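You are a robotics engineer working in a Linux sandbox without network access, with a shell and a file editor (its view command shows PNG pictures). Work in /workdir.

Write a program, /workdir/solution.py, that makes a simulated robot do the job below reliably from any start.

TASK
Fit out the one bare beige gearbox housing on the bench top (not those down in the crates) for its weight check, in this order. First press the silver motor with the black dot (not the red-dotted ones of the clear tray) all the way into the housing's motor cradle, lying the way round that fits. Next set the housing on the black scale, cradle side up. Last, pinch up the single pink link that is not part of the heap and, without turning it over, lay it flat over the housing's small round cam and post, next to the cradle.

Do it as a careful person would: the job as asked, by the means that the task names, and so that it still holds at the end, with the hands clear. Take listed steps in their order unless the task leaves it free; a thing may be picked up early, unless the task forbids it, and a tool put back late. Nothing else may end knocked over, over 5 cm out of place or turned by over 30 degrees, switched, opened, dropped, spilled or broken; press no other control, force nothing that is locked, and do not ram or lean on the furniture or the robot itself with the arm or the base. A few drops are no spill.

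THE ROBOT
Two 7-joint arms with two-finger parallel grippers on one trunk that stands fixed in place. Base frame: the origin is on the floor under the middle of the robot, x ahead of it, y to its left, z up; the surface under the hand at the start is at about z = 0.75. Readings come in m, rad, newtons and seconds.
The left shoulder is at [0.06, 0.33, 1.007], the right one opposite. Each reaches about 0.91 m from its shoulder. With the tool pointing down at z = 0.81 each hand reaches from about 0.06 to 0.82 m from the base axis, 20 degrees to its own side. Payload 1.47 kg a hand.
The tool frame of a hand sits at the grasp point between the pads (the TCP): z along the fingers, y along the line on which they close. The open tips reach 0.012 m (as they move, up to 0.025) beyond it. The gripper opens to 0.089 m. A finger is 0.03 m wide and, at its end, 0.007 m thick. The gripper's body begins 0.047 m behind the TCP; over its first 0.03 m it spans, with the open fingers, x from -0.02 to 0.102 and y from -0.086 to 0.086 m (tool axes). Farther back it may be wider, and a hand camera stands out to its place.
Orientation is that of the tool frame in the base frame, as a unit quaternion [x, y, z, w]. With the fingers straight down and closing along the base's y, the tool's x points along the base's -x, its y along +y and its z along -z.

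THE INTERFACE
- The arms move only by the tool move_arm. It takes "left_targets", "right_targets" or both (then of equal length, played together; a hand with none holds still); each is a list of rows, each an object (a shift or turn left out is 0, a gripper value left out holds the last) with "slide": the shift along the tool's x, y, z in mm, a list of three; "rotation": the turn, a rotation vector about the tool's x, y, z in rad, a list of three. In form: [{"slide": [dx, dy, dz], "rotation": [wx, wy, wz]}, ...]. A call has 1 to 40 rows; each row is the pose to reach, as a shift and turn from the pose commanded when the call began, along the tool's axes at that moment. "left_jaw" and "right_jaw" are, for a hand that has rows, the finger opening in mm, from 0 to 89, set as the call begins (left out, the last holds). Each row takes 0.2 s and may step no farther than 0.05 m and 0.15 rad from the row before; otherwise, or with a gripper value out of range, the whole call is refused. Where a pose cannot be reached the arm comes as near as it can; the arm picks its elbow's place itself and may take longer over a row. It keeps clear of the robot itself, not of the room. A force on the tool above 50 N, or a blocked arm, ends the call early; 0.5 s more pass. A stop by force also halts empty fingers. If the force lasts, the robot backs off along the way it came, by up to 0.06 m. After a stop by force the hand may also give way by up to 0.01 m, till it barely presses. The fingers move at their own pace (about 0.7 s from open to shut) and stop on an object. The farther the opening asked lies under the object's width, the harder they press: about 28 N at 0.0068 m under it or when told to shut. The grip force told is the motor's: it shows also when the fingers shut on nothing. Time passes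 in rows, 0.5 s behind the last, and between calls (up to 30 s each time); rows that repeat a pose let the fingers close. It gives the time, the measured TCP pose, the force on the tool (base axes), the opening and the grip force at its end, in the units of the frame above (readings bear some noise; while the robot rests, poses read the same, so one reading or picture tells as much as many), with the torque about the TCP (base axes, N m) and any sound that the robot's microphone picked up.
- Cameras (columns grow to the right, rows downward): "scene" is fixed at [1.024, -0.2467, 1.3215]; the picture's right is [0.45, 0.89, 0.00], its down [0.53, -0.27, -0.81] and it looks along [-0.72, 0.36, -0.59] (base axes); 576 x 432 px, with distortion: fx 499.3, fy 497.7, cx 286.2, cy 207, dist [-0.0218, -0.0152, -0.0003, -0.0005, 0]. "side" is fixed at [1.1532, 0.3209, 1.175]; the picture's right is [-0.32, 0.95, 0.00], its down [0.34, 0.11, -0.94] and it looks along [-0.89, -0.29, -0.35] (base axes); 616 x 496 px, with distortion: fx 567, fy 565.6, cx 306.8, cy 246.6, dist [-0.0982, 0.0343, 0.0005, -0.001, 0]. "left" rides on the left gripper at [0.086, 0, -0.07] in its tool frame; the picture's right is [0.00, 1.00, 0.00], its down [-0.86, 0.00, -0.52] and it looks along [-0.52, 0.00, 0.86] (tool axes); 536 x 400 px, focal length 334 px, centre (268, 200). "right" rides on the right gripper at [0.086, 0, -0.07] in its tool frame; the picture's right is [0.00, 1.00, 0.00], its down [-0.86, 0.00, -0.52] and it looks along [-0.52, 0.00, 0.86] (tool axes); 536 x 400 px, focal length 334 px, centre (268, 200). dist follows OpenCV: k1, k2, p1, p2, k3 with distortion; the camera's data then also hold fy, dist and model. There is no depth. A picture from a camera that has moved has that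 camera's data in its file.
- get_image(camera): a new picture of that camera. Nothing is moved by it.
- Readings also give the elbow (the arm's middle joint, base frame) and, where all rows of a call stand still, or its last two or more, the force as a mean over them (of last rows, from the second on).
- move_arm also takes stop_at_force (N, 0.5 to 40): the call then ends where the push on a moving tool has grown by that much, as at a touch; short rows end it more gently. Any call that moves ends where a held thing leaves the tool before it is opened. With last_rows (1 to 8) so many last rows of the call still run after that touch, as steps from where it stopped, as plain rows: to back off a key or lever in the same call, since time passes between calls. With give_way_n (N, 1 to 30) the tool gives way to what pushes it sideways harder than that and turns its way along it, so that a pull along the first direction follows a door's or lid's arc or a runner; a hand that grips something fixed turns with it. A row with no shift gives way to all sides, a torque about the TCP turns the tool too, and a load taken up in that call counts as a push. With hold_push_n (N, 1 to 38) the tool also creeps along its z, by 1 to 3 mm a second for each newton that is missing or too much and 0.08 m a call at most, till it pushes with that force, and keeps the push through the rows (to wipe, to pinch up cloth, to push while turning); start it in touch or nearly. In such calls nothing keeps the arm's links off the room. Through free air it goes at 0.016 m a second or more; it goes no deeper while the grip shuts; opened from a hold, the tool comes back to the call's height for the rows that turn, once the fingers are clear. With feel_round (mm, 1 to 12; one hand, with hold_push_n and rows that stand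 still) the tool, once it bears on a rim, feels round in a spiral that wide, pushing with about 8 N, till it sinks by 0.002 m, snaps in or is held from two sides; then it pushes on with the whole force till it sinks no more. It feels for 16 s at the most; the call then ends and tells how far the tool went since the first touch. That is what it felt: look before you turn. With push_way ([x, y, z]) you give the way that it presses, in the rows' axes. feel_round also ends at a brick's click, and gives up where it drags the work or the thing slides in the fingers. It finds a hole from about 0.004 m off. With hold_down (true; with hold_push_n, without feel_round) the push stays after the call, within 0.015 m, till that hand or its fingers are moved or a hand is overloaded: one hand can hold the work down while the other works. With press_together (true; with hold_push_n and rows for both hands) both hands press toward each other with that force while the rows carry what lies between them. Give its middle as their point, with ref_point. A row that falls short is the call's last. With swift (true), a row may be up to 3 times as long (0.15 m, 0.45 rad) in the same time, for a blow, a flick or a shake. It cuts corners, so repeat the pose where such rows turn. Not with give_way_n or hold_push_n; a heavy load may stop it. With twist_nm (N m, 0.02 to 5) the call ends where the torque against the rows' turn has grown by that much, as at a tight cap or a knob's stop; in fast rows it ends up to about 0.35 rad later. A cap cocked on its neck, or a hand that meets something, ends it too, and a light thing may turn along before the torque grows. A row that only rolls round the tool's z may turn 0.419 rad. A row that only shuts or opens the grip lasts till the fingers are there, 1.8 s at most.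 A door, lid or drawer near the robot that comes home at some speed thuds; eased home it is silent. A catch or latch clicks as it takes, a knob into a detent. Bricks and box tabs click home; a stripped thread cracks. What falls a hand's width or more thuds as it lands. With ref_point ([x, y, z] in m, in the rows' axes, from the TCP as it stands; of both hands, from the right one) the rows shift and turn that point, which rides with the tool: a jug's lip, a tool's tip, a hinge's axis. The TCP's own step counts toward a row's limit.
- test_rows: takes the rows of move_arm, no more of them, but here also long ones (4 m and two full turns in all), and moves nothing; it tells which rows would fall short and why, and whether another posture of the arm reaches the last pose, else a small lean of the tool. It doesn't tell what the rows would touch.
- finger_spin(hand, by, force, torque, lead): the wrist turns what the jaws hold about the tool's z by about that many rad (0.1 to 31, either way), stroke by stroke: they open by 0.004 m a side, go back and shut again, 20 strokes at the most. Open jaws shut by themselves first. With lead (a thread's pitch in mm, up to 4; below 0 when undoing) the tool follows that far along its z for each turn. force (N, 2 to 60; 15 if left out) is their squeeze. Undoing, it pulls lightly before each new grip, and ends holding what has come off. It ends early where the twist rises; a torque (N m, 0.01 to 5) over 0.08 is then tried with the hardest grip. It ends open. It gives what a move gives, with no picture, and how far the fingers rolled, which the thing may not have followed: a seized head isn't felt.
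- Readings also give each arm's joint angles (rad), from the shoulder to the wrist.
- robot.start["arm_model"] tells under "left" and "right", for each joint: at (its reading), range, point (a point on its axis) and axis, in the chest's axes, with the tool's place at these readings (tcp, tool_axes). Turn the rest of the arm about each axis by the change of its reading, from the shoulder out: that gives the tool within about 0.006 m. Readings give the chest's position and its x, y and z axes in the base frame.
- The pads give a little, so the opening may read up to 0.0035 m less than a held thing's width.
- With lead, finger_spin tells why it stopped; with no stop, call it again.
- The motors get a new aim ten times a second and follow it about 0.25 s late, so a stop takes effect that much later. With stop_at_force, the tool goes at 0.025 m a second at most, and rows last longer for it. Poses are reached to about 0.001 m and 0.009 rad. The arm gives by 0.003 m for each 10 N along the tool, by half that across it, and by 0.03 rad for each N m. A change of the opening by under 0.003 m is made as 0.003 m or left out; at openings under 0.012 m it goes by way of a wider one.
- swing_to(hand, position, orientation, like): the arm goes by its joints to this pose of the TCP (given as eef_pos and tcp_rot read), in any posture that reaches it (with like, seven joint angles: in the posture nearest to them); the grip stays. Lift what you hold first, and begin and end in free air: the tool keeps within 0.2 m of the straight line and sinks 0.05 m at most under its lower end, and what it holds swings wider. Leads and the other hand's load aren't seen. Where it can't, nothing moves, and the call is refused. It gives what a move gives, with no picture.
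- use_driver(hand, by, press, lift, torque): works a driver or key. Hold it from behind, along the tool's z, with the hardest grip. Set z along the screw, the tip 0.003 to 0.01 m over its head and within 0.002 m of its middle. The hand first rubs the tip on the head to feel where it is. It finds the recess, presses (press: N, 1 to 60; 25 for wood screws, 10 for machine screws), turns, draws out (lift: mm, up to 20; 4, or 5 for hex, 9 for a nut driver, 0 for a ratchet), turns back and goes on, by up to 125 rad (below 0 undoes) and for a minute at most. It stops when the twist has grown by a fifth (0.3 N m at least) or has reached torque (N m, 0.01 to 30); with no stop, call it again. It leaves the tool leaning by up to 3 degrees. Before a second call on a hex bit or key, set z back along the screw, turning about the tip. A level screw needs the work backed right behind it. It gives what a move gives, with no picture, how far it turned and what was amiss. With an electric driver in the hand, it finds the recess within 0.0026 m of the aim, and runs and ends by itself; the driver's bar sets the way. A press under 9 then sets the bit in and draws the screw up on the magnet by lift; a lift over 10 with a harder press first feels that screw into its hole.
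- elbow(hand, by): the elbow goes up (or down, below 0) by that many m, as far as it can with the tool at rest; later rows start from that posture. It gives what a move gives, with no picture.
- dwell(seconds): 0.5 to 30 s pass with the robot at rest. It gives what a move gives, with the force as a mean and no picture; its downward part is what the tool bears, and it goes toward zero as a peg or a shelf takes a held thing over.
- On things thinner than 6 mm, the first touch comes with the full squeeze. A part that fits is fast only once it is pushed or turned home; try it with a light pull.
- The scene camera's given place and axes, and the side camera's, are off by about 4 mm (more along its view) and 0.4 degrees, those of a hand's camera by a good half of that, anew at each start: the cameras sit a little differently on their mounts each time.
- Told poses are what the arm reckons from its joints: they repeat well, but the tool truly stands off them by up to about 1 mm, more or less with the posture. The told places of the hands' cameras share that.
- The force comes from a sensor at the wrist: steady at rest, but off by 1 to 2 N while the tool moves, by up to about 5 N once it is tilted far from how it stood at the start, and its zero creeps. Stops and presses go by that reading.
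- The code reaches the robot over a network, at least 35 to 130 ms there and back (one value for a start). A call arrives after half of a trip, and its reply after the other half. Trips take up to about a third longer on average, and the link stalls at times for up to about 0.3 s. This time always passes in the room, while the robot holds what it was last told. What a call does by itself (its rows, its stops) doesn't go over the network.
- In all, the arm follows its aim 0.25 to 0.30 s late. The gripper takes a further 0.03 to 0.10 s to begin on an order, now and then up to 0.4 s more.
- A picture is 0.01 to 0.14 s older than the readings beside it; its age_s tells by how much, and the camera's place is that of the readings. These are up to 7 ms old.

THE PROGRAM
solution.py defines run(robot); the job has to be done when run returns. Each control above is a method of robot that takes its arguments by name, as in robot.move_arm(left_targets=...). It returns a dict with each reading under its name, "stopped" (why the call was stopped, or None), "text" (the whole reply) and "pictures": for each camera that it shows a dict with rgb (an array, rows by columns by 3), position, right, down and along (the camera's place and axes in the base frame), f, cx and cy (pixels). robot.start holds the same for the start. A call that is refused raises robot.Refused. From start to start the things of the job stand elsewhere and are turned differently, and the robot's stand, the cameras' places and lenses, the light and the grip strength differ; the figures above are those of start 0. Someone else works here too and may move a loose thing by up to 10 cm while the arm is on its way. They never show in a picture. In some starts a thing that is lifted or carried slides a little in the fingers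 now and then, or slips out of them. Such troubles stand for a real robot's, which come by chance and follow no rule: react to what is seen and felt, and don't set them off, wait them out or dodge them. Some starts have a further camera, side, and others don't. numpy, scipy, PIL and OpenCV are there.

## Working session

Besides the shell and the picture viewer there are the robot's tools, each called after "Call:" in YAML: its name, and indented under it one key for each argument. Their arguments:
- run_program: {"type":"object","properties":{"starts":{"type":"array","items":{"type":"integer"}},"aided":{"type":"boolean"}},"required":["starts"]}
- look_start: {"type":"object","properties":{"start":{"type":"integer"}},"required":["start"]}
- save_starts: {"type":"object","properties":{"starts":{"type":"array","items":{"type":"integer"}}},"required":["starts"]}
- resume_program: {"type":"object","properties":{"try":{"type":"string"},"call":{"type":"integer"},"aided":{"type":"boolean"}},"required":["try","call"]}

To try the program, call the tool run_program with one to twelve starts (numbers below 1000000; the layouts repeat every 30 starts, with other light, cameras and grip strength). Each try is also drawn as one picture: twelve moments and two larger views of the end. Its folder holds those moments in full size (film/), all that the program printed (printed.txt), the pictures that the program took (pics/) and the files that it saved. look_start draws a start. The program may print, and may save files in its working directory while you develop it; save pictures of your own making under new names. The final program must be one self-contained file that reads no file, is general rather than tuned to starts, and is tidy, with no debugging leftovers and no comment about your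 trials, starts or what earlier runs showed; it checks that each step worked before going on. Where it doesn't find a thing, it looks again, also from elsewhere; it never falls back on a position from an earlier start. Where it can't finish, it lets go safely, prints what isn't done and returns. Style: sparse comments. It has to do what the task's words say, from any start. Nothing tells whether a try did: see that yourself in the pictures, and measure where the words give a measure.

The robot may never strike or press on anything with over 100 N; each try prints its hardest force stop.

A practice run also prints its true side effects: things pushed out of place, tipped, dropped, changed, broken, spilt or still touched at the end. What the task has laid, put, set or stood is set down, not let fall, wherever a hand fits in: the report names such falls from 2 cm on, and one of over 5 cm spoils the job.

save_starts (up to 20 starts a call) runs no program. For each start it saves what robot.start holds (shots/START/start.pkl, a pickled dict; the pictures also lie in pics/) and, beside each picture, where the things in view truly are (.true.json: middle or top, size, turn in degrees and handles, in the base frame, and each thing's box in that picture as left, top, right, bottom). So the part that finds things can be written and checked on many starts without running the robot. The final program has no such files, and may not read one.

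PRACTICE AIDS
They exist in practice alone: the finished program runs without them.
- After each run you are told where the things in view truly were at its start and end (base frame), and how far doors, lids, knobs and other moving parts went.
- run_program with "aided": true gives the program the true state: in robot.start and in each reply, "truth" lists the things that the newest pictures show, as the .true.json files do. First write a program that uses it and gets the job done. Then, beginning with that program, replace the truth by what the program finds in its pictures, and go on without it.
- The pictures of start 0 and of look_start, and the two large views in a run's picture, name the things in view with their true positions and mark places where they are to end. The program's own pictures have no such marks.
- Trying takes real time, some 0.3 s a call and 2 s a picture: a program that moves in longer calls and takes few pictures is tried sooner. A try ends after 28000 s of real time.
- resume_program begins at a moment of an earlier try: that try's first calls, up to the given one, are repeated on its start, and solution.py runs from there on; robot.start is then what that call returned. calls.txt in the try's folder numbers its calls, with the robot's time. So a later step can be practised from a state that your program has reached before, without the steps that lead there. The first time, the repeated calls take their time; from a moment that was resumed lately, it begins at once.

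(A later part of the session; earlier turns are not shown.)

```bash
sed -n 420,900p /workdir/solution.py
```

```text
def morph(mask, operation, size):
    kernel = cv2.getStructuringElement(cv2.MORPH_ELLIPSE, (size | 1, size | 1))
    return cv2.morphologyEx(mask.astype(np.uint8), operation, kernel)


def tints(view):
    r, g, b = np.moveaxis(cv2.GaussianBlur(view.rgb, (0, 0), 0.6), -1, 0)
    return (r - b) / (r + 10), (r - g) / (r + 10)


def pink(view):
    warm, red = tints(view)
    return morph((red > 0.2) & (red > 0.8 * warm) & (warm < 0.66), cv2.MORPH_CLOSE, 3) > 0


def dark(view):
    luma = view.channels[LUMA]
    return morph(luma < 0.55 * np.percentile(luma, 80), cv2.MORPH_OPEN, 5) > 0


def sweep(view, model, z, cell, turns, count):
    """Rough (x, y, yaw) at which the model's edges, taken as lying at level z, best match the picture."""
    seen = view.ground(view.size * np.array([(0, 0), (0, 1), (1, 0), (1, 1)]), z)[:, :2]
    radius = np.hypot(*model.rows[:, :2].T).max()
    low, high = np.maximum(seen.min(0), ZONE[0] - radius), np.minimum(seen.max(0), ZONE[1] + radius)
    if np.any(high - low < 40):
        return []
    grid = np.stack(np.meshgrid(*[np.arange(a, b, cell) for a, b in zip(low, high)], z), -1)[:, :, 0]
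    pixels = view.project(grid)
    hidden = morph(view.covered(view.fingers, pixels), cv2.MORPH_DILATE, 3) > 0
    blur = 0.5 * cell * view.f / (view.camera[2, 3] - z)
    level = view.sample(cv2.GaussianBlur(view.channels[LUMA], (0, 0), 4 * blur), pixels) + 25
    rows = model.rows[model.rows[:, 10] > 0]
    slopes = {}
    for channel in np.unique(rows[:, 9]).astype(int):
        image = view.sample(cv2.GaussianBlur(view.channels[channel], (0, 0), blur), pixels)
        slope = np.array(np.gradient(image))[::-1] / level
        slopes[channel] = slope * ~hidden / np.maximum(np.hypot(*slope), 0.08)
    half = int(radius / cell) + 2
    yaws = np.arange(turns) * 2 * np.pi / turns
    scores = np.zeros((turns, *hidden.shape), np.float32)
    for score, yaw in zip(scores, yaws):
        turn = flat(0, 0, 0, yaw)
        cols, lines, _ = (np.round(apply(turn, rows[:, :3]) / cell).astype(int) + half).T
        normals = apply(turn, rows[:, 6:9])
        for channel, slope in slopes.items():
            for axis in (0, 1):
                kernel = np.zeros((2 * half + 1,) * 2, np.float32)
                np.add.at(kernel, (lines, cols), normals[:, axis] * (rows[:, 9] == channel))
                score += cv2.filter2D(slope[axis], -1, kernel, borderType=cv2.BORDER_CONSTANT)
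    best = scores.max(0)
    peaks = np.argwhere(best >= cv2.dilate(best, np.ones((5, 5), np.uint8)))
    peaks = peaks[np.argsort(-best[tuple(peaks.T)])[:count]]
    return [(*grid[i, j, :2], yaws[scores[:, i, j].argmax()]) for i, j in peaks]


LYING = (5, 5, 1.5, 0.002, 0.002, 0.3)
ASKEW = (8, 8, 4, 0.3, 0.3, 0.3)
WIDE, NARROW = (10, 6, 4, 2.5, 1.5, 1.5), (5, 3, 2, 1.5, 1.5)


class Part:
    """A kind of loose part: how it is recognised and how it is held."""
    may_lean, thin, rough = True, False, False

    def solids(self, pose):
        return [apply(pose, corners_of(*block)) for block in self.blocks]

    def fit(self, view, start, slack=LYING, reaches=WIDE, others=()):
        """Pose near start and whether the picture bears it out; others are solids in the way."""
        mask = view.fingers | view.hull_mask(others)
        pose, share = fit_pose([(view, self.model, mask)], start, slack, reaches)
        shown = 1 - view.covered(mask, view.project(apply(pose, self.model.rows[:, :3]))).mean()
        return pose, share if shown > self.least_shown else 0.0

    def leaning(self, view, pose, share, others=()):
        """The given fit of the part lying flat, or one of it lying askew where that is clearly better."""
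        if self.may_lean and share <= self.sure:
            askew, better = self.fit(view, pose, ASKEW, WIDE + NARROW, others)
            if better > max(share + 0.15, self.sure + 0.03) and leans(askew) and tilt_of(askew) < 0.9:
                return askew, better
        return pose, share

    def spot(self, view, levels):
        """The part's pose wherever it lies in the picture, on one of the levels, or None."""
        found = [self.fit(view, flat(x, y, z, yaw), reaches=NARROW) for z in levels
                 for x, y, yaw in sweep(view, self.model, z + self.top, self.cell, self.turns, self.tries)]
        found = sorted((entry for entry in found if self.genuine(view, entry[0])), key=lambda entry: -entry[1])
        for entry in found[:4]:
            pose, share = self.leaning(view, *entry)
            if share > self.sure and self.genuine(view, pose):
                return pose
        return None

    def genuine(self, view, pose):
        return True


class Housing(Part):
    name, model = "housing", HOUSING_MODEL
    blocks = [(-29.3, 28.3, -60.7, 60, 0, 19.6)]
    top, cell, turns, tries = 15.0, 2.0, 120, 5
    least_shown, fair, sure = 0.3, 0.5, 0.62
    width, gape, radius, room, clearance = 52.0, 68.0, 72.0, 76.0, 10.0
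    play, slip, depth_doubt = (8, 8, 8, 0.2, 0.2, 0.3), 8.0, 1.5
    crown, drag = (-3, -5, 13), 8
    grip = flat(-3.3, -7, 3 + tip_reach(52), np.pi / 2) @ DOWN


class Motor(Part):
    name, model = "motor", MOTOR_MODEL
    blocks = [(-10, 10, -9.2, 15.5, 0, 15), (-4, 4, -18.5, 18.5, 3.5, 11.5)]
    top, cell, turns, tries = 15.0, 0.9, 30, 20
    least_shown, fair, sure = 0.6, 0.6, 0.7
    width, gape, radius, room, clearance = 36.4, 48.0, 36.0, 48.0, 5.0
    play, slip, depth_doubt = (3, 3, 0.03, 0.002, 0.002, 0.2), 0.8, 1.0
    seat_play = (0.15, 0.15, 3, 0.1, 0.1, 0.03)
    grip, bite = flat(0, 0, 5.5 + tip_reach(37), 0) @ DOWN, frame((-6, 0, tip_reach(36.4) - 3))
    crown, drag, dot = (0, 2, 15), 4, (0, 7.38, 15)
    pinches = [(0, 0, 0, 36.4), (0, -4, np.pi / 2, 20), (0, 8, np.pi / 2, 20)]
    seat, key = flat(-16.3, 35.72, 1.9, 0), (0, 3, 0)
    rim, sink, window, doubt = 9.4, 3, (1.0, 0.17), (0.2, 0.12)

    def genuine(self, view, pose):
        """Its dot is black."""
        r, g, _ = view.sample(view.rgb, view.project(apply(pose, self.dot))[None, None])[0, 0]
        return r - g < 0.2 * r + 6


def patch(image, x, y, width, length):
    """For each cell of image, the mean over a rectangle at that offset from it."""
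    return np.roll(cv2.blur(image, (width, length)), (-y, -x), (0, 1))


class TumbledMotor(Motor):
    """The motor lying on any other side than its own."""
    rough, shown_at, sure = True, 12, 0.1

    def signs(self, light, blue, can, busy):
        """The dark cap, the bluish or glaring can and the pinion's teeth, in a row."""
        cap = np.maximum(patch(light, -4, 13, 5, 3), patch(light, 4, 13, 5, 3))
        return [(patch(light, 0, 6, 13, 5) - cap) / 0.5 * (np.abs(patch(blue, 0, 13, 13, 3)) < 0.12),
                np.maximum(patch(light, 0, 20, 13, 3) - cap, -patch(blue, 0, 20, 13, 3)) / 0.4,
                np.minimum(patch(can, 0, 5, 13, 7), patch(can, 0, -3, 13, 7)) / 0.04,
                patch(busy, 0, -14, 3, 7) / 0.17]

    def spot(self, view, levels):
        """Rough pose about the picture's middle, where all of its signs show."""
        luma = np.log(view.channels[LUMA].clip(5))
        tint = view.rgb @ np.float32((-1, 0.5, 0.5)) / np.exp(luma)
        metal = tint + 0.25 * (luma - np.percentile(luma, 85) - 0.03).clip(0)
        images = (luma, tint, metal, np.abs(luma - cv2.GaussianBlur(luma, (0, 0), 2)) * (tint > -0.14))
        grid = np.stack(np.meshgrid(*[np.arange(-90.0, 90)] * 2, self.shown_at), -1)[:, :, 0]
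        found = []
        for yaw in np.radians(np.arange(0, 360, 5)):
            points = apply(flat(*view.ground(view.centre, TABLE), yaw), grid)
            pixels = view.project(points)
            signs = self.signs(*(view.sample(image, pixels) for image in images))
            hidden = patch(view.covered(view.fingers, pixels).astype(np.float32), 0, 0, 15, 37) > 0.1
            score = np.prod(np.tanh(np.maximum(signs, 0)), 0) * ~hidden
            found.append((score.max(), *points.reshape(-1, 3)[score.argmax(), :2], yaw))
        found = np.array(found)
        best = found[found[:, 0].argmax()]
        if best[0] < self.sure:
            return None
        offsets = np.c_[found[:, 1:3] - best[1:3], wrap(found[:, 3] - best[3])]
        weights = found[:, 0] ** 2 * np.all(np.abs(offsets) < (8, 8, 0.5), 1)
        x, y, yaw = best[1:] + np.average(offsets, 0, weights)
        return flat(x, y, TABLE, yaw)


class StandingMotor(TumbledMotor):
    """The motor standing on its end cap."""
    shown_at, sure = 31, 0.18
    pinches = [(0, 0, 0, 20), (0, 0, np.pi / 2, 15)]

    def signs(self, light, blue, can, busy):
        """The cream pinion amid the can's bluish, oblong end."""
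        ends = np.minimum(patch(can, 0, 7, 9, 5), patch(can, 0, -7, 9, 5))
        sides = np.minimum(patch(can, 6, 0, 3, 13), patch(can, -6, 0, 3, 13))
        beside = np.minimum(patch(can, 10, 0, 3, 13), patch(can, -10, 0, 3, 13))
        return [np.minimum(ends, sides) / 0.03, (ends - beside) / 0.03,
                -patch(blue, 0, 0, 3, 3) / 0.05 * (patch(blue, 0, 0, 3, 3) > -0.2), patch(busy, 0, 0, 7, 7) / 0.1]


class Link(Part):
    name, model, thin = "link", LINK_MODEL, True
    blocks = [(-14.2, 0, -4.4, 3.4, 0, 2.7), (-3, 14, -8.7, 9.6, 0, 2.7)]
    top, cell, turns, tries = 1.5, 0.9, 36, 6
    least_shown, fair, sure = 0.6, 0.55, 0.71
    width, gape, radius, room, clearance = 29.2, 36.0, 32.0, 36.0, 5.0
    play, slip, depth_doubt = (3, 3, 0.01, 0.002, 0.002, 0.2), 0.8, 0.01
    seat_play = (3, 3, 0.02, 0.01, 0.01, 0.2)
    grip = flat(1.79, -0.75, tip_reach(35), 0.329 + np.pi / 2) @ DOWN
    crown, drag = (1, 0, 2.3), 3
    pinches = [(1.79, -0.75, 1.9, 29.2), (5.2, -0.45, 0.87, 14.2), (5.2, -0.45, 0, 16.1)]
    seat, key = flat(13.2, 15.98, 14.5, 0), (-10.3, -0.47, 0)
    rim, sink, window, doubt = 3.55, 5, (0.28, 0.28), (0.2, 0.28)

    def genuine(self, view, pose):
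        """It lies apart from the heap."""
        points = view.ground(np.argwhere(pink(view))[:, ::-1], pose[2, 3])
        away = np.linalg.norm(points - pose[:3, 3], axis=1)
        return np.sum((away > 19) & (away < 40)) < 1.5 * np.sum(away < 19)


class OverturnedLink(Link):
    model, may_lean, fair = LINK_MODEL.mirrored(), False, 0.35
    blocks = [(-14.2, 14, -9.6, 8.7, 0, 2.7)]
    grip = flat(1.79, 0.75, tip_reach(35), np.pi / 2 - 0.329) @ DOWN


class ProppedLink(Link):
    """The link standing against something, too steeply for its outline to be made out."""
    rough, crown, pinches = True, (0, 0, 2.3), [(0, 0, np.pi / 2, 28), (0, 0, 0, 12)]

    def spot(self, view, levels):
        """Middle and long axis of the link-sized pink patch that is nearest to the picture's middle."""
        count, labels = cv2.connectedComponents(morph(pink(view), cv2.MORPH_CLOSE, 7))
        found = []
        for label in range(1, count):
            points = view.ground(np.argwhere(labels == label)[:, ::-1], PAN)
            middle, sides, angle = cv2.minAreaRect(np.float32(points[:, :2]))
            if 14 < max(sides) < 34 and len(points) > 60:
                found.append(flat(*middle, TABLE, np.radians(angle + 90 * (sides[1] > sides[0]))))
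        return min(found, default=None, key=lambda pose: spacing(pose, view.camera))


class Scale(Part):
    name, model = "scale", SCALE_MODEL
    top, cell, turns, tries = 15.3, 3.0, 120, 3
    least_shown, sure, may_lean = 0.85, 0.6, False

    def genuine(self, view, pose):
        """Its display is paler than its other end."""
        lines = [[(x, y, PAN - TABLE) for y in range(-27, 28, 9)] for x in (114, -78)]
        display, other_end = np.median(view.sample(view.channels[LUMA], view.project(apply(pose, lines))), 1)
        return display > 2 * other_end


HOUSING, MOTOR, LINK, SCALE = Housing(), Motor(), Link(), Scale()
TUMBLED, STANDING, OVERTURNED, PROPPED = TumbledMotor(), StandingMotor(), OverturnedLink(), ProppedLink()
WAYS_TO_LIE = {"housing": [HOUSING], "motor": [MOTOR, TUMBLED, STANDING], "link": [OVERTURNED, LINK, PROPPED]}


# ---------------------------------------------------------------- the bench and the hands

class Trouble(Exception):
    """A step went wrong; the job looks again and goes on from what it sees."""


class Stuck(Exception):
    """The job can't be finished."""


class Bench:
    """Height map of the bench top, so that parts can be carried low and set down on a free spot."""
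    CELL, CLUTTER, LEDGE = 4.0, 30.0, 22.0

    def __init__(self):
        spans = [np.arange(a, b, self.CELL) for a, b in ZONE.T]
        self.points = np.stack(np.meshgrid(*spans, TABLE, indexing="ij"), -1)[:, :, 0]
        self.clutter = np.full(self.points.shape[:2], self.CLUTTER, np.float32)
        self.red = np.zeros_like(self.clutter, bool)
        self.scale = None
        self.parts = {}

    def note(self, view):
        """Coloured and dark patches count as things of the clutter's height, thin pink ones as low."""
        top, thin = view.rgb.max(-1), pink(view)
        taken = morph((top - view.rgb.min(-1) > 0.2 * top) | dark(view), cv2.MORPH_OPEN, 5) > 0
        red = morph(tints(view)[1] > 0.33, cv2.MORPH_OPEN, 9) > 0
        pixels = view.project(self.points)
        seen = ~view.covered(view.fingers, pixels)
        height = np.maximum(self.CLUTTER * view.covered(taken & ~thin, pixels), 3 * view.covered(thin, pixels))
        self.clutter[seen], self.red[seen] = height[seen], view.covered(red, pixels)[seen]

    def within(self, pose, block, margin=0.0, points=None):
        x, y, _ = np.moveaxis(apply(inv(levelled(pose)), self.points if points is None else points), -1, 0)
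        return (x > block[0] - margin) & (x < block[1] + margin) & (y > block[2] - margin) & (y < block[3] + margin)

    def level_at(self, pose):
        return PAN if self.scale is not None and self.within(self.scale, SCALE_BODY, 0, pose[:3, 3]) else TABLE

    def on_housing(self, part):
        return part is not HOUSING and self.within(self.parts[HOUSING], HOUSING.blocks[0], 0, self.parts[part][:3, 3])

    def floor(self, pose, block):
        """The highest level of the table, the scale and the housing under a rectangle about pose."""
        housing = self.parts[HOUSING]
        points = apply(pose, np.mgrid[block[0]:block[1]:34j, block[2]:block[3]:17j, :1].reshape(3, -1).T)
        on_top = HOUSING_HEIGHT(*apply(inv(housing), points)[:, :2].T).max()
        level = PAN if self.within(self.scale, SCALE_BODY, 1, points).any() else TABLE
        return max(level, housing[2, 3] + on_top) if on_top else level

    def forget(self, part):
        """Take the part off the map; gives the pose that it had there, if any."""
        pose = self.parts.pop(part, None)
        if pose is not None:
            self.clutter[self.within(pose, part.blocks[0], 20)] = 0
        return pose

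    def heights(self, without, clutter=True):
        """Height over the table of each cell, were the given part not there."""
        height = self.clutter * clutter
        for part, pose in self.parts.items():
            height[self.within(pose, part.blocks[0], 18)] = 0
        if self.scale is not None:
            height[self.within(self.scale, SCALE_BODY, 18)] = 0
            height[self.within(self.scale, SCALE_BODY)] = PAN - TABLE
            height[self.within(self.scale, SCALE_PANEL)] = self.LEDGE
        height[self.red] = self.CLUTTER * clutter
        for part, pose in self.parts.items():
            for block in part.blocks if part is not without else ():
                cells = self.within(pose, block, 2)
                height[cells] = np.maximum(height[cells], pose[2, 3] - TABLE + block[5])
        return height

    def around(self, radius):
        return cv2.getStructuringElement(cv2.MORPH_ELLIPSE, (2 * round(radius / self.CELL) + 1,) * 2)

    def hems_in(self, part):
        """Whether the scale or another part stands where the fingers have to go."""
        pose, reach = self.parts[part], part.gape / 2 + 7
        fingers = self.within(pose @ part.grip, (-15, 15, -reach, reach), 2)
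        return self.heights(part, clutter=False)[fingers].max(initial=0) > self.level_at(pose) - TABLE + 5

    def route(self, start, goal, hand):
        """Points from start to above goal that skim the bench, by a detour where that keeps them lower."""
        highest = cv2.dilate(self.heights(hand.part), self.around(hand.part.radius))
        corners = self.points[::5, ::5].reshape(-1, 3)
        detours = sum(np.linalg.norm((corners - end)[:, :2], axis=1) for end in (start, goal))
        fit = (detours < np.linalg.norm(goal - start) + 100) & hand.reaches(corners) & (corners[:, 0] > 280)
        routes = []
        for corner in [(start + goal) / 2, *corners[fit]]:
            points = np.vstack([np.linspace(a, b, int(np.linalg.norm((b - a)[:2]) / 4) + 2)
                                for a, b in ((start, corner), (corner, goal))])
            cells = np.clip(np.round((points[:, :2] - ZONE[0]) / self.CELL), 0, np.subtract(highest.shape, 1))
            rise = highest[tuple(cells.T.astype(int))]
            points[:, 2] = TABLE + hand.part.clearance + maximum_filter1d(rise, 3)
            routes.append((np.linalg.norm(np.diff(points[:, :2], axis=0), axis=1) @ (1 + (rise[1:] / 16) ** 2), points))
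        return np.vstack([start, min(routes, key=lambda entry: entry[0])[1]])

    def free_spot(self, near, part, hands, top=PAN, room=0):
        """The nearest place with room for the part, on the table or the scale, that all of hands reach."""
        height = self.heights(part)
        level = TABLE + cv2.dilate(height, self.around(max(room, part.radius - 4)))
        free = (level == TABLE + cv2.erode(height, self.around(0.6 * part.radius))) & np.isin(level, (TABLE, top))
        for hand in hands:
            free &= hand.reaches(self.points) & (np.abs(self.points[..., 0] - 460) < 160)
        if not free.any():
            raise Trouble("no room to set the %s down" % part.name)
        spots = np.c_[self.points[free][:, :2], level[free]]
        return flat(*spots[np.linalg.norm(spots - near[:3, 3], axis=1).argmin()], yaw_of(near))


class Hand:
    SAFE = 875.0

    def __init__(self, robot, side):
        self.robot, self.side = robot, side
        self.sign = 1 if side == "left" else -1
        self.shoulder = np.array([60.0, 330.0 * self.sign])
        self.correction = None
        self.part = self.held = None
        self.read(robot.start)

    def read(self, reply):
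        self.pose = frame(1000 * np.asarray(reply[self.side + "_eef_pos"]),
                          Rotation.from_quat(reply[self.side + "_tcp_rot"]).as_rotvec())
        self.opening = 1000 * reply[self.side + "_opening"]
        self.squeeze = reply[self.side + "_grip_force"]
        self.push = reply[self.side + "_wrist_force"][2]
        joints = reply[self.side + "_joint angles"]
        self.wrist = self.sign * joints[6]
        self.wound = joints[5] < 0 or np.abs(joints[:5:2]).max() > 2.2
        self.stopped = reply.get("stopped")

    def run(self, changes, jaw=None, **options):
        """Go through poses given relative to the tool."""
        options[self.side + "_targets"] = [
            {"slide": c[:3, 3].round(2).tolist(), "rotation": rotvec_of(c).round(4).tolist()} for c in changes]
        if jaw is not None:
            options[self.side + "_jaw"] = float(jaw)
        self.read(self.robot.move_arm(**options))

    def step(self, change, pace=40.0, rest=0, **options):
        slide, turn = change[:3, 3], rotvec_of(change)
        count = int(np.clip(np.ceil(max(np.linalg.norm(slide) / pace, np.linalg.norm(turn) / 0.13)), 1, 40 - rest))
        self.run([frame(slide * k / count, turn * k / count) for k in range(1, count + 1)] + [change] * rest, **options)

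    def move(self, target, **options):
        self.step(inv(self.pose) @ target, **options)

    def lift(self, z, **options):
        self.step(frame(z * self.pose[2, :3]), **options)

    def jaws(self, opening):
        self.step(np.eye(4), jaw=opening, rest=3)

    def touch(self, depth, force=2.0):
        """Go down by depth at most; tells whether something was met."""
        self.lift(-depth, pace=1.5, stop_at_force=force)
        return self.stopped is not None

    def reaches(self, points):
        return (np.linalg.norm(points[..., :2] - self.shoulder, axis=-1) < 670) & (self.sign * points[..., 1] > -200)

    def bearing(self, pose):
        return np.arctan2(*(pose[:2, 3] - self.shoulder)[::-1])

    def twist(self, pose):
        """The wrist's turn at pose; it can't go through half a turn."""
        return wrap(yaw_of(pose) - self.bearing(pose))

    def easiest(self, pose):
        """The tool pose itself or turned by half a turn, whichever twists the wrist less."""
        return min(pose, pose @ flat(0, 0, 0, np.pi), key=lambda option: abs(self.twist(option)))

    def turn_to(self, target):
        """The turn about the vertical that leads to target the way round that the wrist allows."""
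        now = self.wrist + wrap(self.twist(self.pose) - self.wrist)
        return self.twist(target) - now + wrap(self.bearing(target) - self.bearing(self.pose))

    def is_at(self, target):
        miss = inv(self.pose) @ target
        return np.linalg.norm(miss[:3, 3]) < 4 and np.linalg.norm(rotvec_of(miss)) < 0.04

    def unwind(self):
        """Swing the arm back to its usual posture, with the elbow up."""
        self.lift(max(0.0, 950 - self.pose[2, 3]))
        with suppress(self.robot.Refused):
            self.read(self.robot.swing_to(hand=self.side, position=[0.42, 0.33 * self.sign, 0.97],
                                          orientation=[1, 0, 0, 0], like=[0, 0, 0, 2, 0, 1.2, 0]))

    def travel(self, target, jaw):
        if spacing(self.pose, target) > 25 or abs(self.turn_to(target)) > 0.5:
            if self.pose[2, 3] < self.SAFE - 5:
                self.lift(self.SAFE - self.pose[2, 3])
            above = raised(target, max(0, self.SAFE - target[2, 3]))
            for _ in range(3):
                turn = self.turn_to(above)
                if abs(turn) < 2.6:
                    break
                part = 2.2 / abs(turn)
                self.move(frame(part * (above - self.pose)[:3, 3]) @ self.pose
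                          @ frame(rotvec=part * turn * self.pose[2, :3]))
            if above[2, 3] > target[2, 3]:
                self.move(above, jaw=jaw)
        self.move(target, jaw=jaw, rest=2)

    def go(self, target, jaw=None, exact=True):
        """Take the empty hand to target, over the top of everything on the bench."""
        for attempt in range(3):
            if self.wound or attempt == 2:
                self.unwind()
            self.travel(target, jaw)
            if not exact or self.is_at(target) and (attempt or not self.wound):
                return
        raise Trouble("the %s arm fell short of a pose" % self.side)

    def park(self):
        home = pointing_down(330, 430 * self.sign, 950, 0)
        if spacing(self.pose, home) > 25:
            self.go(home, exact=False)

    def look(self):
        picture = self.robot.get_image(camera=self.side)["pictures"][self.side]
        return View(picture, self.opening, np.eye(4) if self.correction is None else self.correction)

    def calibrate(self):
        """Find how the camera sits on its mount from where it sees the fingers, against the pale bench."""
        for x, y in ((380, 250), (340, 180), (420, 320)):
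            self.go(pointing_down(x, y * self.sign, 825, -self.sign * np.pi / 2))
            sights = []
            for opening in (89, 20):
                self.jaws(opening)
                view = self.look()
                view.camera = MOUNT
                sights.append((view, finger_model(self.opening), np.zeros_like(view.fingers)))
            tool, share = fit_pose(sights, np.eye(4), [1.5] * 3 + [0.004] * 3, (12, 6, 3, 1.5, 1.5))
```

```bash
sed -n 900,1410p /workdir/solution.py
```

```text
            tool, share = fit_pose(sights, np.eye(4), [1.5] * 3 + [0.004] * 3, (12, 6, 3, 1.5, 1.5))
            if share > 0.85:
                break
        self.correction = inv(MOUNT) @ inv(tool) @ MOUNT if share > 0.5 else np.eye(4)

    def check_hold(self, view):
        """Pose of the held part. Raises if it has gone or has shifted."""
        part = self.part
        expected = view.tool @ self.held
        pose, share = part.fit(view, expected, part.play, (6, 4, 2.5, 1.5, 1.5))
        slip = inv(expected) @ pose
        if self.squeeze < 5 or self.opening < part.width - 2.5:
            raise Trouble("the %s left the fingers" % part.name)
        if share < part.fair or max(np.linalg.norm(slip[:3, 3]), 15 * np.linalg.norm(rotvec_of(slip))) > part.slip:
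            raise Trouble("the %s shifted in the fingers" % part.name)
        return pose


# ---------------------------------------------------------------- the job

class Belief:
    """Where a narrow opening may lie about its expected place, given the places that didn't enter it."""

    def __init__(self, part):
        self.places = np.stack(np.meshgrid(*[np.arange(-1.2, 1.21, 0.1)] * 2), -1).reshape(-1, 2)
        self.window = np.array(part.window)
        self.weights = (1 + np.sum((self.places / part.doubt) ** 2, 1) / 4) ** -3

    def enters(self, offsets):
        return np.exp(-0.7 * np.sum((offsets / self.window) ** 2, -1) ** 1.5)

    def rule_out(self, place):
        self.weights *= 1 - 0.85 * self.enters(self.places - place)

    def aim(self):
        return self.places[(self.enters(self.places[:, None] - self.places) @ self.weights).argmax()]


class Job:
    LOOKOUTS = [(400, 150, 340), (400, -80, 340), (400, 330, 340), (540, 60, 340), (540, -200, 340),
                *[(x, y, 240) for x in (330, 450, 570) for y in (-220, -60, 100, 260, 400) if (x, y) != (570, 400)]]
    FAR_RIGHT = frame((640, -120, TABLE))

    def __init__(self, robot):
        self.hands = [Hand(robot, "left"), Hand(robot, "right")]
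        self.bench = Bench()
        self.undone = list(STEPS)
        self.motor_in, self.presses = False, 0
        self.astray = None

    def hand_for(self, *poses):
        """The nearest hand that reaches all of poses, or None."""
        able = [hand for hand in self.hands if all(hand.reaches(pose[:3, 3]) for pose in poses)]
        return min(able, default=None, key=lambda hand: max(np.hypot(*(p[:2, 3] - hand.shoulder)) for p in poses))

    def call_on(self, pose, hand=None):
        """Make a hand ready to work at pose, with the other one out of the way."""
        hand = hand or self.hand_for(pose) or self.hands[pose[1, 3] < 0]
        for other in self.hands:
            if other is not hand:
                other.park()
        if hand.correction is None:
            hand.calibrate()
        return hand

    def survey(self, x, y, height):
        hand = self.call_on(flat(x, y, TABLE, 0))
        hand.go(overhead(x, y, height), jaw=89, exact=False)
        view = hand.look()
        self.bench.note(view)
        return view

    def lookouts(self, near, heights=(320,)):
        if near is None:
            return self.LOOKOUTS
        x, y = np.clip(near[:2, 3], (320, -300), (640, 420))
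        return [(x - 15, y, height) for height in heights] + sorted(
            self.LOOKOUTS, key=lambda spot: np.hypot(spot[0] - x, spot[1] - y) - spot[2])

    def search(self, part, astray=False):
        """Look for the part from above, beginning where it was last seen. Gives the way in which it lies."""
        near = self.bench.forget(part)
        loose = astray and part is not HOUSING
        levels = [TABLE, PAN] + ([self.bench.parts[HOUSING][2, 3] + 12] if loose else [])
        for spot in self.lookouts(near, (220, 320) if astray else (320,)):
            view = self.survey(*spot)
            if loose:
                self.track_housing(view)
            for kind in WAYS_TO_LIE[part.name] if astray else [part]:
                pose = kind.spot(view, levels)
                if pose is None or kind.rough and spacing(pose, near) > 80:
                    continue
                level = self.bench.level_at(pose)
                self.bench.parts[kind] = levelled(pose, level) if kind.rough else pose
                if not (kind.rough or leans(pose) or self.bench.on_housing(kind)):
                    x, y, _ = view.ground(view.project(apply(pose, (0, 0, kind.top))), level + kind.top)
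                    self.bench.parts[kind] = flat(x, y, level, yaw_of(pose))
                return kind
        raise Stuck("the %s is nowhere to be seen" % part.name)

    def search_scale(self):
        near = self.FAR_RIGHT if self.bench.scale is None else self.bench.scale @ frame((40, 0, 0))
        for spot in self.lookouts(near):
            scale = SCALE.spot(self.survey(*spot), [TABLE])
            if scale is not None:
                self.bench.scale = levelled(scale, TABLE)
                return
        raise Stuck("the scale is nowhere to be seen")

    def in_the_way(self, part, pose):
        """Solids of the parts that sit on the housing and hide some of it."""
        if part is not HOUSING:
            return []
        return [s for other, step in ((MOTOR, PRESS), (LINK, LAY)) if step not in self.undone
                for s in other.solids(pose @ other.seat)]

    def follow(self, view, part, pose, others=()):
        """The part's pose, by a picture taken near where it was; None if it isn't there."""
        level = self.bench.level_at(pose)
        start = pose if leans(pose) else levelled(pose, level)
        others = [*others, *self.in_the_way(part, pose)]
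        pose, share = part.leaning(view, *part.fit(view, start, others=others), others)
        return pose if share > part.fair else part.spot(view, [level])

    def track_housing(self, view, others=()):
        """Update the housing's pose from the picture; tells whether it is seen there."""
        pose = self.follow(view, HOUSING, self.bench.parts[HOUSING], others)
        if pose is not None:
            self.bench.parts[HOUSING] = pose
        return pose is not None

    def approach(self, part, goal=None):
        """Bring a hand, open, over the part, from the side that also suits goal. Gives hand, grip and view."""
        pose = self.bench.parts.get(part)
        for _ in range(6):
            pose = self.bench.parts[self.search(part)] if pose is None else pose
            stops = [pose] if goal is None or self.hand_for(pose, goal) is None else [pose, goal]
            hand = self.call_on(pose, self.hand_for(*stops))
            grip = min((part.grip, part.grip @ flat(0, 0, 0, np.pi)),
                       key=lambda grip: max(abs(hand.twist(stop @ grip)) for stop in stops))
            hand.go((pose if leans(pose) else levelled(pose)) @ frame(27 * UP) @ grip, jaw=part.gape)
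            view = hand.look()
            aimed, pose = pose, self.follow(view, part, pose)
            if pose is not None:
                self.bench.forget(part)
                self.bench.parts[part] = pose
                if spacing(pose, aimed) < 6 and abs(wrap(yaw_of(pose) - yaw_of(aimed))) < 0.15:
                    return hand, grip, view
        self.astray = part
        raise Trouble("the %s doesn't stay in sight" % part.name)

    def pick(self, part, goal):
        hand, grip, view = self.approach(part, goal)
        pose = self.bench.parts[part]
        if part is not HOUSING and (leans(pose) or self.bench.on_housing(part)):
            self.astray = part
            raise Trouble("the %s lies askew" % part.name)
        target = pose @ frame((2.5 if part.thin else 16 * tilt_of(pose)) * UP) @ grip
        hand.step(inv(view.tool) @ target, pace=10, stop_at_force=4)
        if hand.stopped and hand.pose[2, 3] > target[2, 3] + 1.5:
            hand.step(frame(-20 * UP), pace=10)
            self.slide(part)
            raise Trouble("the fingers met something beside the %s" % part.name)
        if part.thin:
            # The finger tips have to bear on the surface, or they ride over the thin link.
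            hand.touch(8)
            hand.lift(-1.5)
        hand.jaws(part.width - 9)
        hand.part, hand.held = part, inv(grip)
        view = hand.look()
        start = pose if leans(pose) else levelled(view.tool @ hand.held)
        if part.thin:
            start[2, 3] = apply(view.tool, (0, 0, tip_reach(hand.opening) + 0.3))[2]
        slack = ASKEW if leans(pose) else (5, 5, part.depth_doubt, 0.002, 0.002, 0.3)
        pose, share = part.fit(view, start, slack, others=self.in_the_way(part, start))
        if hand.squeeze < 5 or abs(hand.opening - part.width) > 2.5 or share < part.fair:
            hand.part, self.astray = None, part
            hand.jaws(part.gape)
            raise Trouble("the %s wasn't gripped well" % part.name)
        hand.held = inv(view.tool) @ pose
        self.bench.forget(part)
        if leans(pose):
            hand.lift(PAN + 2 - pose[2, 3], pace=5)
            hand.move(levelled(pose, PAN + part.clearance) @ inv(hand.held), pace=5)
        return hand

    def carry(self, hand, goal, watch=True):
        """Take the held part slowly and low to above goal, looking at it on the way."""
        part, start = hand.part, hand.pose @ hand.held
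        points = self.bench.route(start[:3, 3], goal[:3, 3], hand)
        run = np.r_[0, np.cumsum(np.linalg.norm(np.diff(points[:, :2], axis=0), axis=1))]
        yaws = yaw_of(start) + hand.turn_to(goal @ inv(hand.held)) * run / max(run[-1], 1e-6)
        path = np.c_[points, yaws]
        length = np.r_[0, np.cumsum(np.linalg.norm(np.diff(path, axis=0) * (1, 1, 1, 100), axis=1))]
        marks = np.linspace(0, length[-1], int(length[-1] / 8) + 2)[1:]
        path = np.stack([np.interp(marks, length, column) for column in path.T], -1)
        for leg in np.array_split(path, len(path) // 16 + 1):
            hand.run([inv(hand.pose) @ flat(*point) @ inv(hand.held) for point in [*leg, leg[-1]]])
            stopped = hand.stopped or not hand.is_at(flat(*leg[-1]) @ inv(hand.held))
            if watch or stopped:
                pose = hand.check_hold(hand.look())
                if part is HOUSING:
                    hand.held = inv(hand.pose) @ pose
            if stopped:
                raise Trouble("the arm was stopped while it carried the %s" % part.name)

    def set_down(self, hand, goal, watch=False):
        part = hand.part
        self.carry(hand, goal, watch)
        drop = (hand.pose @ hand.held)[2, 3] - goal[2, 3]
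        hand.touch(drop + 12)
        hand.jaws(part.gape)
        hand.part = None
        self.bench.parts[part] = goal
        hand.lift(27, pace=10)

    def bring(self, part, goal):
        """Pick the part up with a hand that reaches goal; the other hand brings it nearer if need be."""
        hand = self.pick(part, goal)
        if not hand.reaches(goal[:3, 3]):
            self.set_down(hand, self.bench.free_spot(hand.pose @ hand.held, part, self.hands))
            hand = self.pick(part, goal)
        return hand

    def slide(self, part):
        """Draw a part that the fingers can't get round to a free spot, with their tips on top of it."""
        pose, self.astray = self.bench.parts[part], part
        hand, level = self.call_on(pose), self.bench.level_at(pose)
        goal = self.bench.free_spot(pose, part, [hand], top=level, room=part.room)
        way = 1.3 * (goal - pose)[:3, 3] * (1, 1, 0)
        if np.linalg.norm(way) < 4:
            way = 9 * levelled(pose)[:3, 1]
        for ahead in range(4, 22, 2):
            tips = pointing_down(*(apply(pose, part.crown) + ahead * unit(way)), np.arctan2(way[1], way[0]))
            if part is HOUSING or self.bench.floor(tips, (-16.5, 16.5, -8, 8)) < level + part.crown[2] - 1:
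                break
        self.bench.forget(part)
        self.bench.parts[part] = goal
        hand.go(raised(hand.easiest(tips), tip_reach(0) + 30), jaw=0)
        if hand.touch(30 + tips[2, 3] - level):
            hand.step(frame(way @ hand.pose[:3, :3]), pace=4, hold_push_n=part.drag)
        hand.lift(27, pace=10)

    def take_off(self, part, attempt):
        """Pinch a part that stands on end or lies on the housing where the fingers get lowest, and lay it down."""
        pose = self.bench.parts[part]
        hand = self.call_on(pose)
        options = []
        for x, y, heading, width in part.pinches:
            tips = hand.easiest(pointing_down(*apply(pose, (x, y, part.top / 2)), yaw_of(pose) + heading))
            floor = max(self.bench.floor(tips, (-16, 16, s * width / 2, s * (width / 2 + 12))) for s in (-1, 1))
            options.append((max(floor + 0.5, tips[2, 3] - 5), tips, width))
        z, tips, width = sorted(options, key=lambda option: option[0])[(0, 0, 1, 0, -1)[attempt % 5]]
        tips[2, 3] = z + tip_reach(width) + 25
        hand.go(tips, jaw=width + 9)
        hand.touch(25)
        hand.jaws(6)
        if hand.squeeze < 5:
            hand.jaws(width + 9)
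            hand.lift(25, pace=10)
            return
        hand.part, hand.held = part, inv(hand.pose) @ levelled(self.bench.forget(part), z - part.top)
        hand.lift(10, pace=3)
        if part is STANDING or isinstance(part, Motor) and hand.opening < width - 12:
            self.roll_off(hand)
        else:
            self.set_down(hand, self.bench.free_spot(pose, part, [hand]))

    def roll_motor(self):
        """Roll a tumbled motor on towards its underside, holding it by its ends."""
        pose = self.bench.parts[TUMBLED]
        # Keeping to one hand keeps the rolls going the same way round.
        hand = self.call_on(pose, next((hand for hand in self.hands if hand.reaches(pose[:3, 3])), None))
        tips = hand.easiest(pointing_down(*pose[:2, 3], TABLE + 30.5, yaw_of(pose)))
        hand.go(tips @ inv(MOTOR.bite), jaw=MOTOR.gape + 4)
        if hand.touch(22, force=4):
            hand.lift(20, pace=10)
            self.slide(TUMBLED)
            return
        hand.jaws(MOTOR.width - 9)
        if hand.squeeze < 5:
            hand.jaws(MOTOR.gape)
            hand.lift(40, pace=10)
            return
        hand.part, hand.held = TUMBLED, inv(hand.pose) @ self.bench.forget(TUMBLED)
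        self.roll_off(hand)

    def roll_off(self, hand):
        """Tilt the tool just over a free spot and let the held motor go, so that it lies on another side."""
        part = hand.part
        spot = self.bench.free_spot(flat(440, hand.pose[1, 3] / 4, TABLE, 0), part, self.hands, top=TABLE, room=56)
        # Tilted sideways rather than towards its shoulder, the hand keeps the forearm off the bench.
        upright = pointing_down(*spot[:2, 3], TABLE + 17, hand.bearing(spot) + 1.1 * hand.sign)
        self.carry(hand, levelled(upright @ inv(part.bite) @ hand.held, TABLE), watch=False)
        hand.run([inv(hand.pose) @ upright @ frame(rotvec=(0, tilt, 0)) @ inv(part.bite)
                  for tilt in np.linspace(0, 1.05, 14)])
        hand.touch(12)
        hand.jaws(part.gape)
        hand.part, self.bench.parts[part] = None, spot
        hand.lift(40, pace=10)

    def tip_link_back(self):
        """Let a link that has landed on its back tip over the scale's low edge, which rights it again."""
        edge = self.bench.scale @ flat(SCALE_BODY[0] - 1.5, 0, PAN - TABLE, -np.pi / 2)
        self.set_down(self.bring(OVERTURNED, edge), edge)

    def recover(self, part):
        """Get a part that has slipped away to where it can be gripped again."""
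        for attempt in range(12):
            self.astray = part = self.search(part, astray=True)
            pose = self.bench.parts[part]
            if part is STANDING or self.bench.on_housing(part):
                if part in (MOTOR, LINK) and self.sits_right(part):
                    return
                self.take_off(part, attempt)
            elif leans(pose) and part is HOUSING:
                return
            elif part is PROPPED or leans(pose) or self.bench.hems_in(part):
                self.slide(part)
            elif part is TUMBLED:
                self.roll_motor()
            elif part is OVERTURNED:
                self.tip_link_back()
            else:
                return
        raise Stuck("the %s can't be got at" % part.name)

    def sits_right(self, part):
        if spacing(self.bench.parts[part], self.bench.parts[HOUSING] @ part.seat) > 6:
            return False
        self.inspect()
        right = self.motor_in if part is MOTOR else LAY not in self.undone
        if right:
            self.bench.forget(part)
        return right

    def insert(self, hand):
        """Lower the held part into its seat, steering by sight and trying again where it catches."""
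        part, key = hand.part, np.array(hand.part.key)
        belief, depth_errors = Belief(part), []
        aim, steered, free, idle = belief.aim(), 0, True, hand.push
        for _ in range(120):
            view = hand.look()
            pose = hand.check_hold(view)
            if not self.track_housing(view, part.solids(pose)):
                raise Trouble("the housing has been moved")
            seat = self.bench.parts[HOUSING] @ part.seat
            offset = apply(inv(seat) @ pose, key) - key
            # Errors of depth lie along the line of sight; they show when the part catches on the rim.
            ray = apply(inv(seat), view.camera[:3, 3]) - key - offset
            caught = hand.push > idle + 1.2 and abs(offset[2] - part.rim) < 1.5
            if caught:
                depth_errors.append(offset[2] - part.rim)
            offset -= ray / ray[2] * np.median([0.0] + 2 * depth_errors)
            miss = np.r_[aim - offset[:2], 0]
            turn = wrap(yaw_of(seat) - yaw_of(pose))
            if offset[2] < part.rim - 1.5:
                return
            free = not caught and (free or offset[2] > part.rim + 0.5)
            lined_up = np.linalg.norm(miss[:2] / part.window) <= 0.55 and abs(turn) <= 0.022
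            if caught:
                belief.rule_out(offset[:2] - ray[:2] / ray[2] * (offset[2] - part.rim))
                aim, steered = belief.aim(), 0
                hand.lift(1 + round((hand.push - idle) / 2.5))
            elif hand.push > idle + 3:
                raise Trouble("something is in the way of the %s" % part.name)
            elif not free:
                hand.lift(1)
            elif np.linalg.norm(miss) > 3 or offset[2] > part.rim + 3:
                height = part.rim + 1.3 if np.linalg.norm(miss) < 3 else offset[2]
                if np.linalg.norm(miss) > 15:
                    self.carry(hand, seat)
                else:
                    hand.step(inv(view.tool) @ seat @ frame((*aim, height)) @ inv(inv(view.tool) @ pose), pace=5)
            elif steered < 5 and offset[2] > part.rim + 0.25 and not lined_up:
                self.steer(hand, view.tool, apply(pose, key), seat[:3, :3] @ miss, turn)
                steered += 1
            else:
                hand.lift(-1)
        raise Trouble("the %s doesn't go in" % part.name)

    @staticmethod
    def steer(hand, tool, point, shift, turn):
        """Move point by shift. The arm moves in steps of 1 mm, so less than that is done by leaning the tool."""
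        lever = point[2] - tool[2, 3]
        lean = -lever * tool[:3, 2] * (1, 1, 0)
        if np.linalg.norm(shift + lean) > 1.0 or abs(turn) > 0.022:
            upright = pointing_down(*tool[:3, 3], yaw_of(tool))
            about = point - lean
            hand.step(inv(tool) @ frame(point + shift) @ flat(0, 0, 0, turn) @ frame(-about) @ upright)
        else:
            hand.step(frame(rotvec=tool[:3, :3].T @ np.cross(UP, shift) / lever))

    def seated(self, view, part, housing):
        """The part's pose relative to its seat, or None if it isn't seen there."""
        seat = housing @ part.seat
        pose, share = part.fit(view, seat, part.seat_play, (6, 4, 2.5, 1.5, 1.5))
        return inv(seat) @ pose if share > part.fair else None

    def inspect(self):
        """Look at the housing from close by and note which steps are still to do."""
        _, _, view = self.approach(HOUSING)
        housing = self.bench.parts[HOUSING]
        motor, link = (self.seated(view, part, housing) for part in (MOTOR, LINK))
        self.motor_in = motor is not None and motor[2, 3] < 3.5 and tilt_of(motor) < 0.2
        done = {PRESS: self.motor_in and self.presses > 0 and motor[2, 3] < (0.6 if self.presses < 3 else 1.2),
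                WEIGH: spacing(housing, self.bench.scale) < 20 and not leans(housing),
                LAY: link is not None and np.hypot(*link[:2, 3]) < 2 and abs(yaw_of(link)) < 0.12}
        self.undone = [step for step in STEPS if not done[step]]

    def put_in(self, part):
        """Fetch the part, lower it into its seat and see that it stays there."""
        hand = self.bring(part, self.bench.parts[HOUSING] @ part.seat)
        self.carry(hand, self.bench.parts[HOUSING] @ part.seat)
        self.insert(hand)
        hand.touch(part.sink)
        hand.jaws(part.width + 5.5)
        hand.part, self.bench.parts[part] = None, self.bench.parts[HOUSING] @ part.seat
        hand.lift(20, pace=10)
        self.astray = part
        if not self.sits_right(part):
            raise Trouble("the %s doesn't sit right" % part.name)
        self.astray = None

    def fit_motor(self):
        if not self.motor_in:
            self.presses = 0
            self.put_in(MOTOR)
        if self.presses > 4:
            raise Stuck("the motor doesn't go home")
        housing = self.bench.parts[HOUSING]
        hand = self.call_on(housing)
        # Nearly shut, the fingers stand across the motor's top, clear of the boss beside it.
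        tips = hand.easiest(housing @ MOTOR.seat @ flat(-2, (3, -1, 7)[self.presses % 3], 25 + tip_reach(8), 0) @ DOWN)
        hand.go(raised(tips, 5), jaw=8)
        view = hand.look()
        seen = self.follow(view, HOUSING, housing, MOTOR.solids(housing @ MOTOR.seat))
        if seen is None or spacing(seen, housing) > 3 or abs(wrap(yaw_of(seen) - yaw_of(housing))) > 0.05:
            raise Trouble("the housing has been moved")
        hand.step(inv(view.tool) @ seen @ inv(housing) @ tips)
        hand.touch(14)
        hand.step(np.eye(4), rest=5, hold_push_n=32 if self.presses == 0 else 37)
        self.presses += 1
        hand.lift(30, pace=10)

    def weigh(self):
        self.search_scale()
        goal = self.bench.scale @ flat(0, 0, PAN - TABLE, np.pi)
        self.set_down(self.bring(HOUSING, goal), goal, watch=True)
        self.search_scale()

    def let_go(self):
        """After trouble: set down whatever is still held and get the fingers clear."""
        for hand in self.hands:
            part = hand.part
            if part is not None:
                pose = hand.pose @ hand.held
                try:
                    if hand.squeeze > 5:
                        self.set_down(hand, self.bench.free_spot(pose, part, [hand]))
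                except Trouble:
                    pose = hand.pose @ hand.held
                    if hand.squeeze > 5:
                        hand.touch(50)
                        hand.jaws(part.gape)
                if hand.part is not None:
                    hand.part = None
                    self.bench.parts[part] = levelled(pose, self.bench.level_at(pose))
                    self.astray = part
            if hand.pose[2, 3] < 820:
                hand.lift(30, pace=10)

    def work(self):
        self.search_scale()
        actions = {PRESS: self.fit_motor, WEIGH: self.weigh, LAY: lambda: self.put_in(LINK)}
        troubles = []
        for _ in range(30):
            try:
                if self.astray is not None:
                    self.recover(self.astray)
                    self.astray = None
                self.inspect()
                if self.undone:
                    actions[self.undone[0]]()
                if not self.undone:
                    return
            except Trouble as trouble:
                troubles.append(str(trouble))
                if troubles.count(str(trouble)) > 5:
                    raise
                print("Trying again:", trouble)
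                self.let_go()


def run(robot):
    job = Job(robot)
    try:
        job.work()
    except Exception as error:
        print("Giving up:", error)
        job.let_go()
    for hand in job.hands:
        if hand.pose[2, 3] < hand.SAFE:
            hand.lift(hand.SAFE + 40 - hand.pose[2, 3])
    for step in job.undone:
        print("Not done:", step)
```

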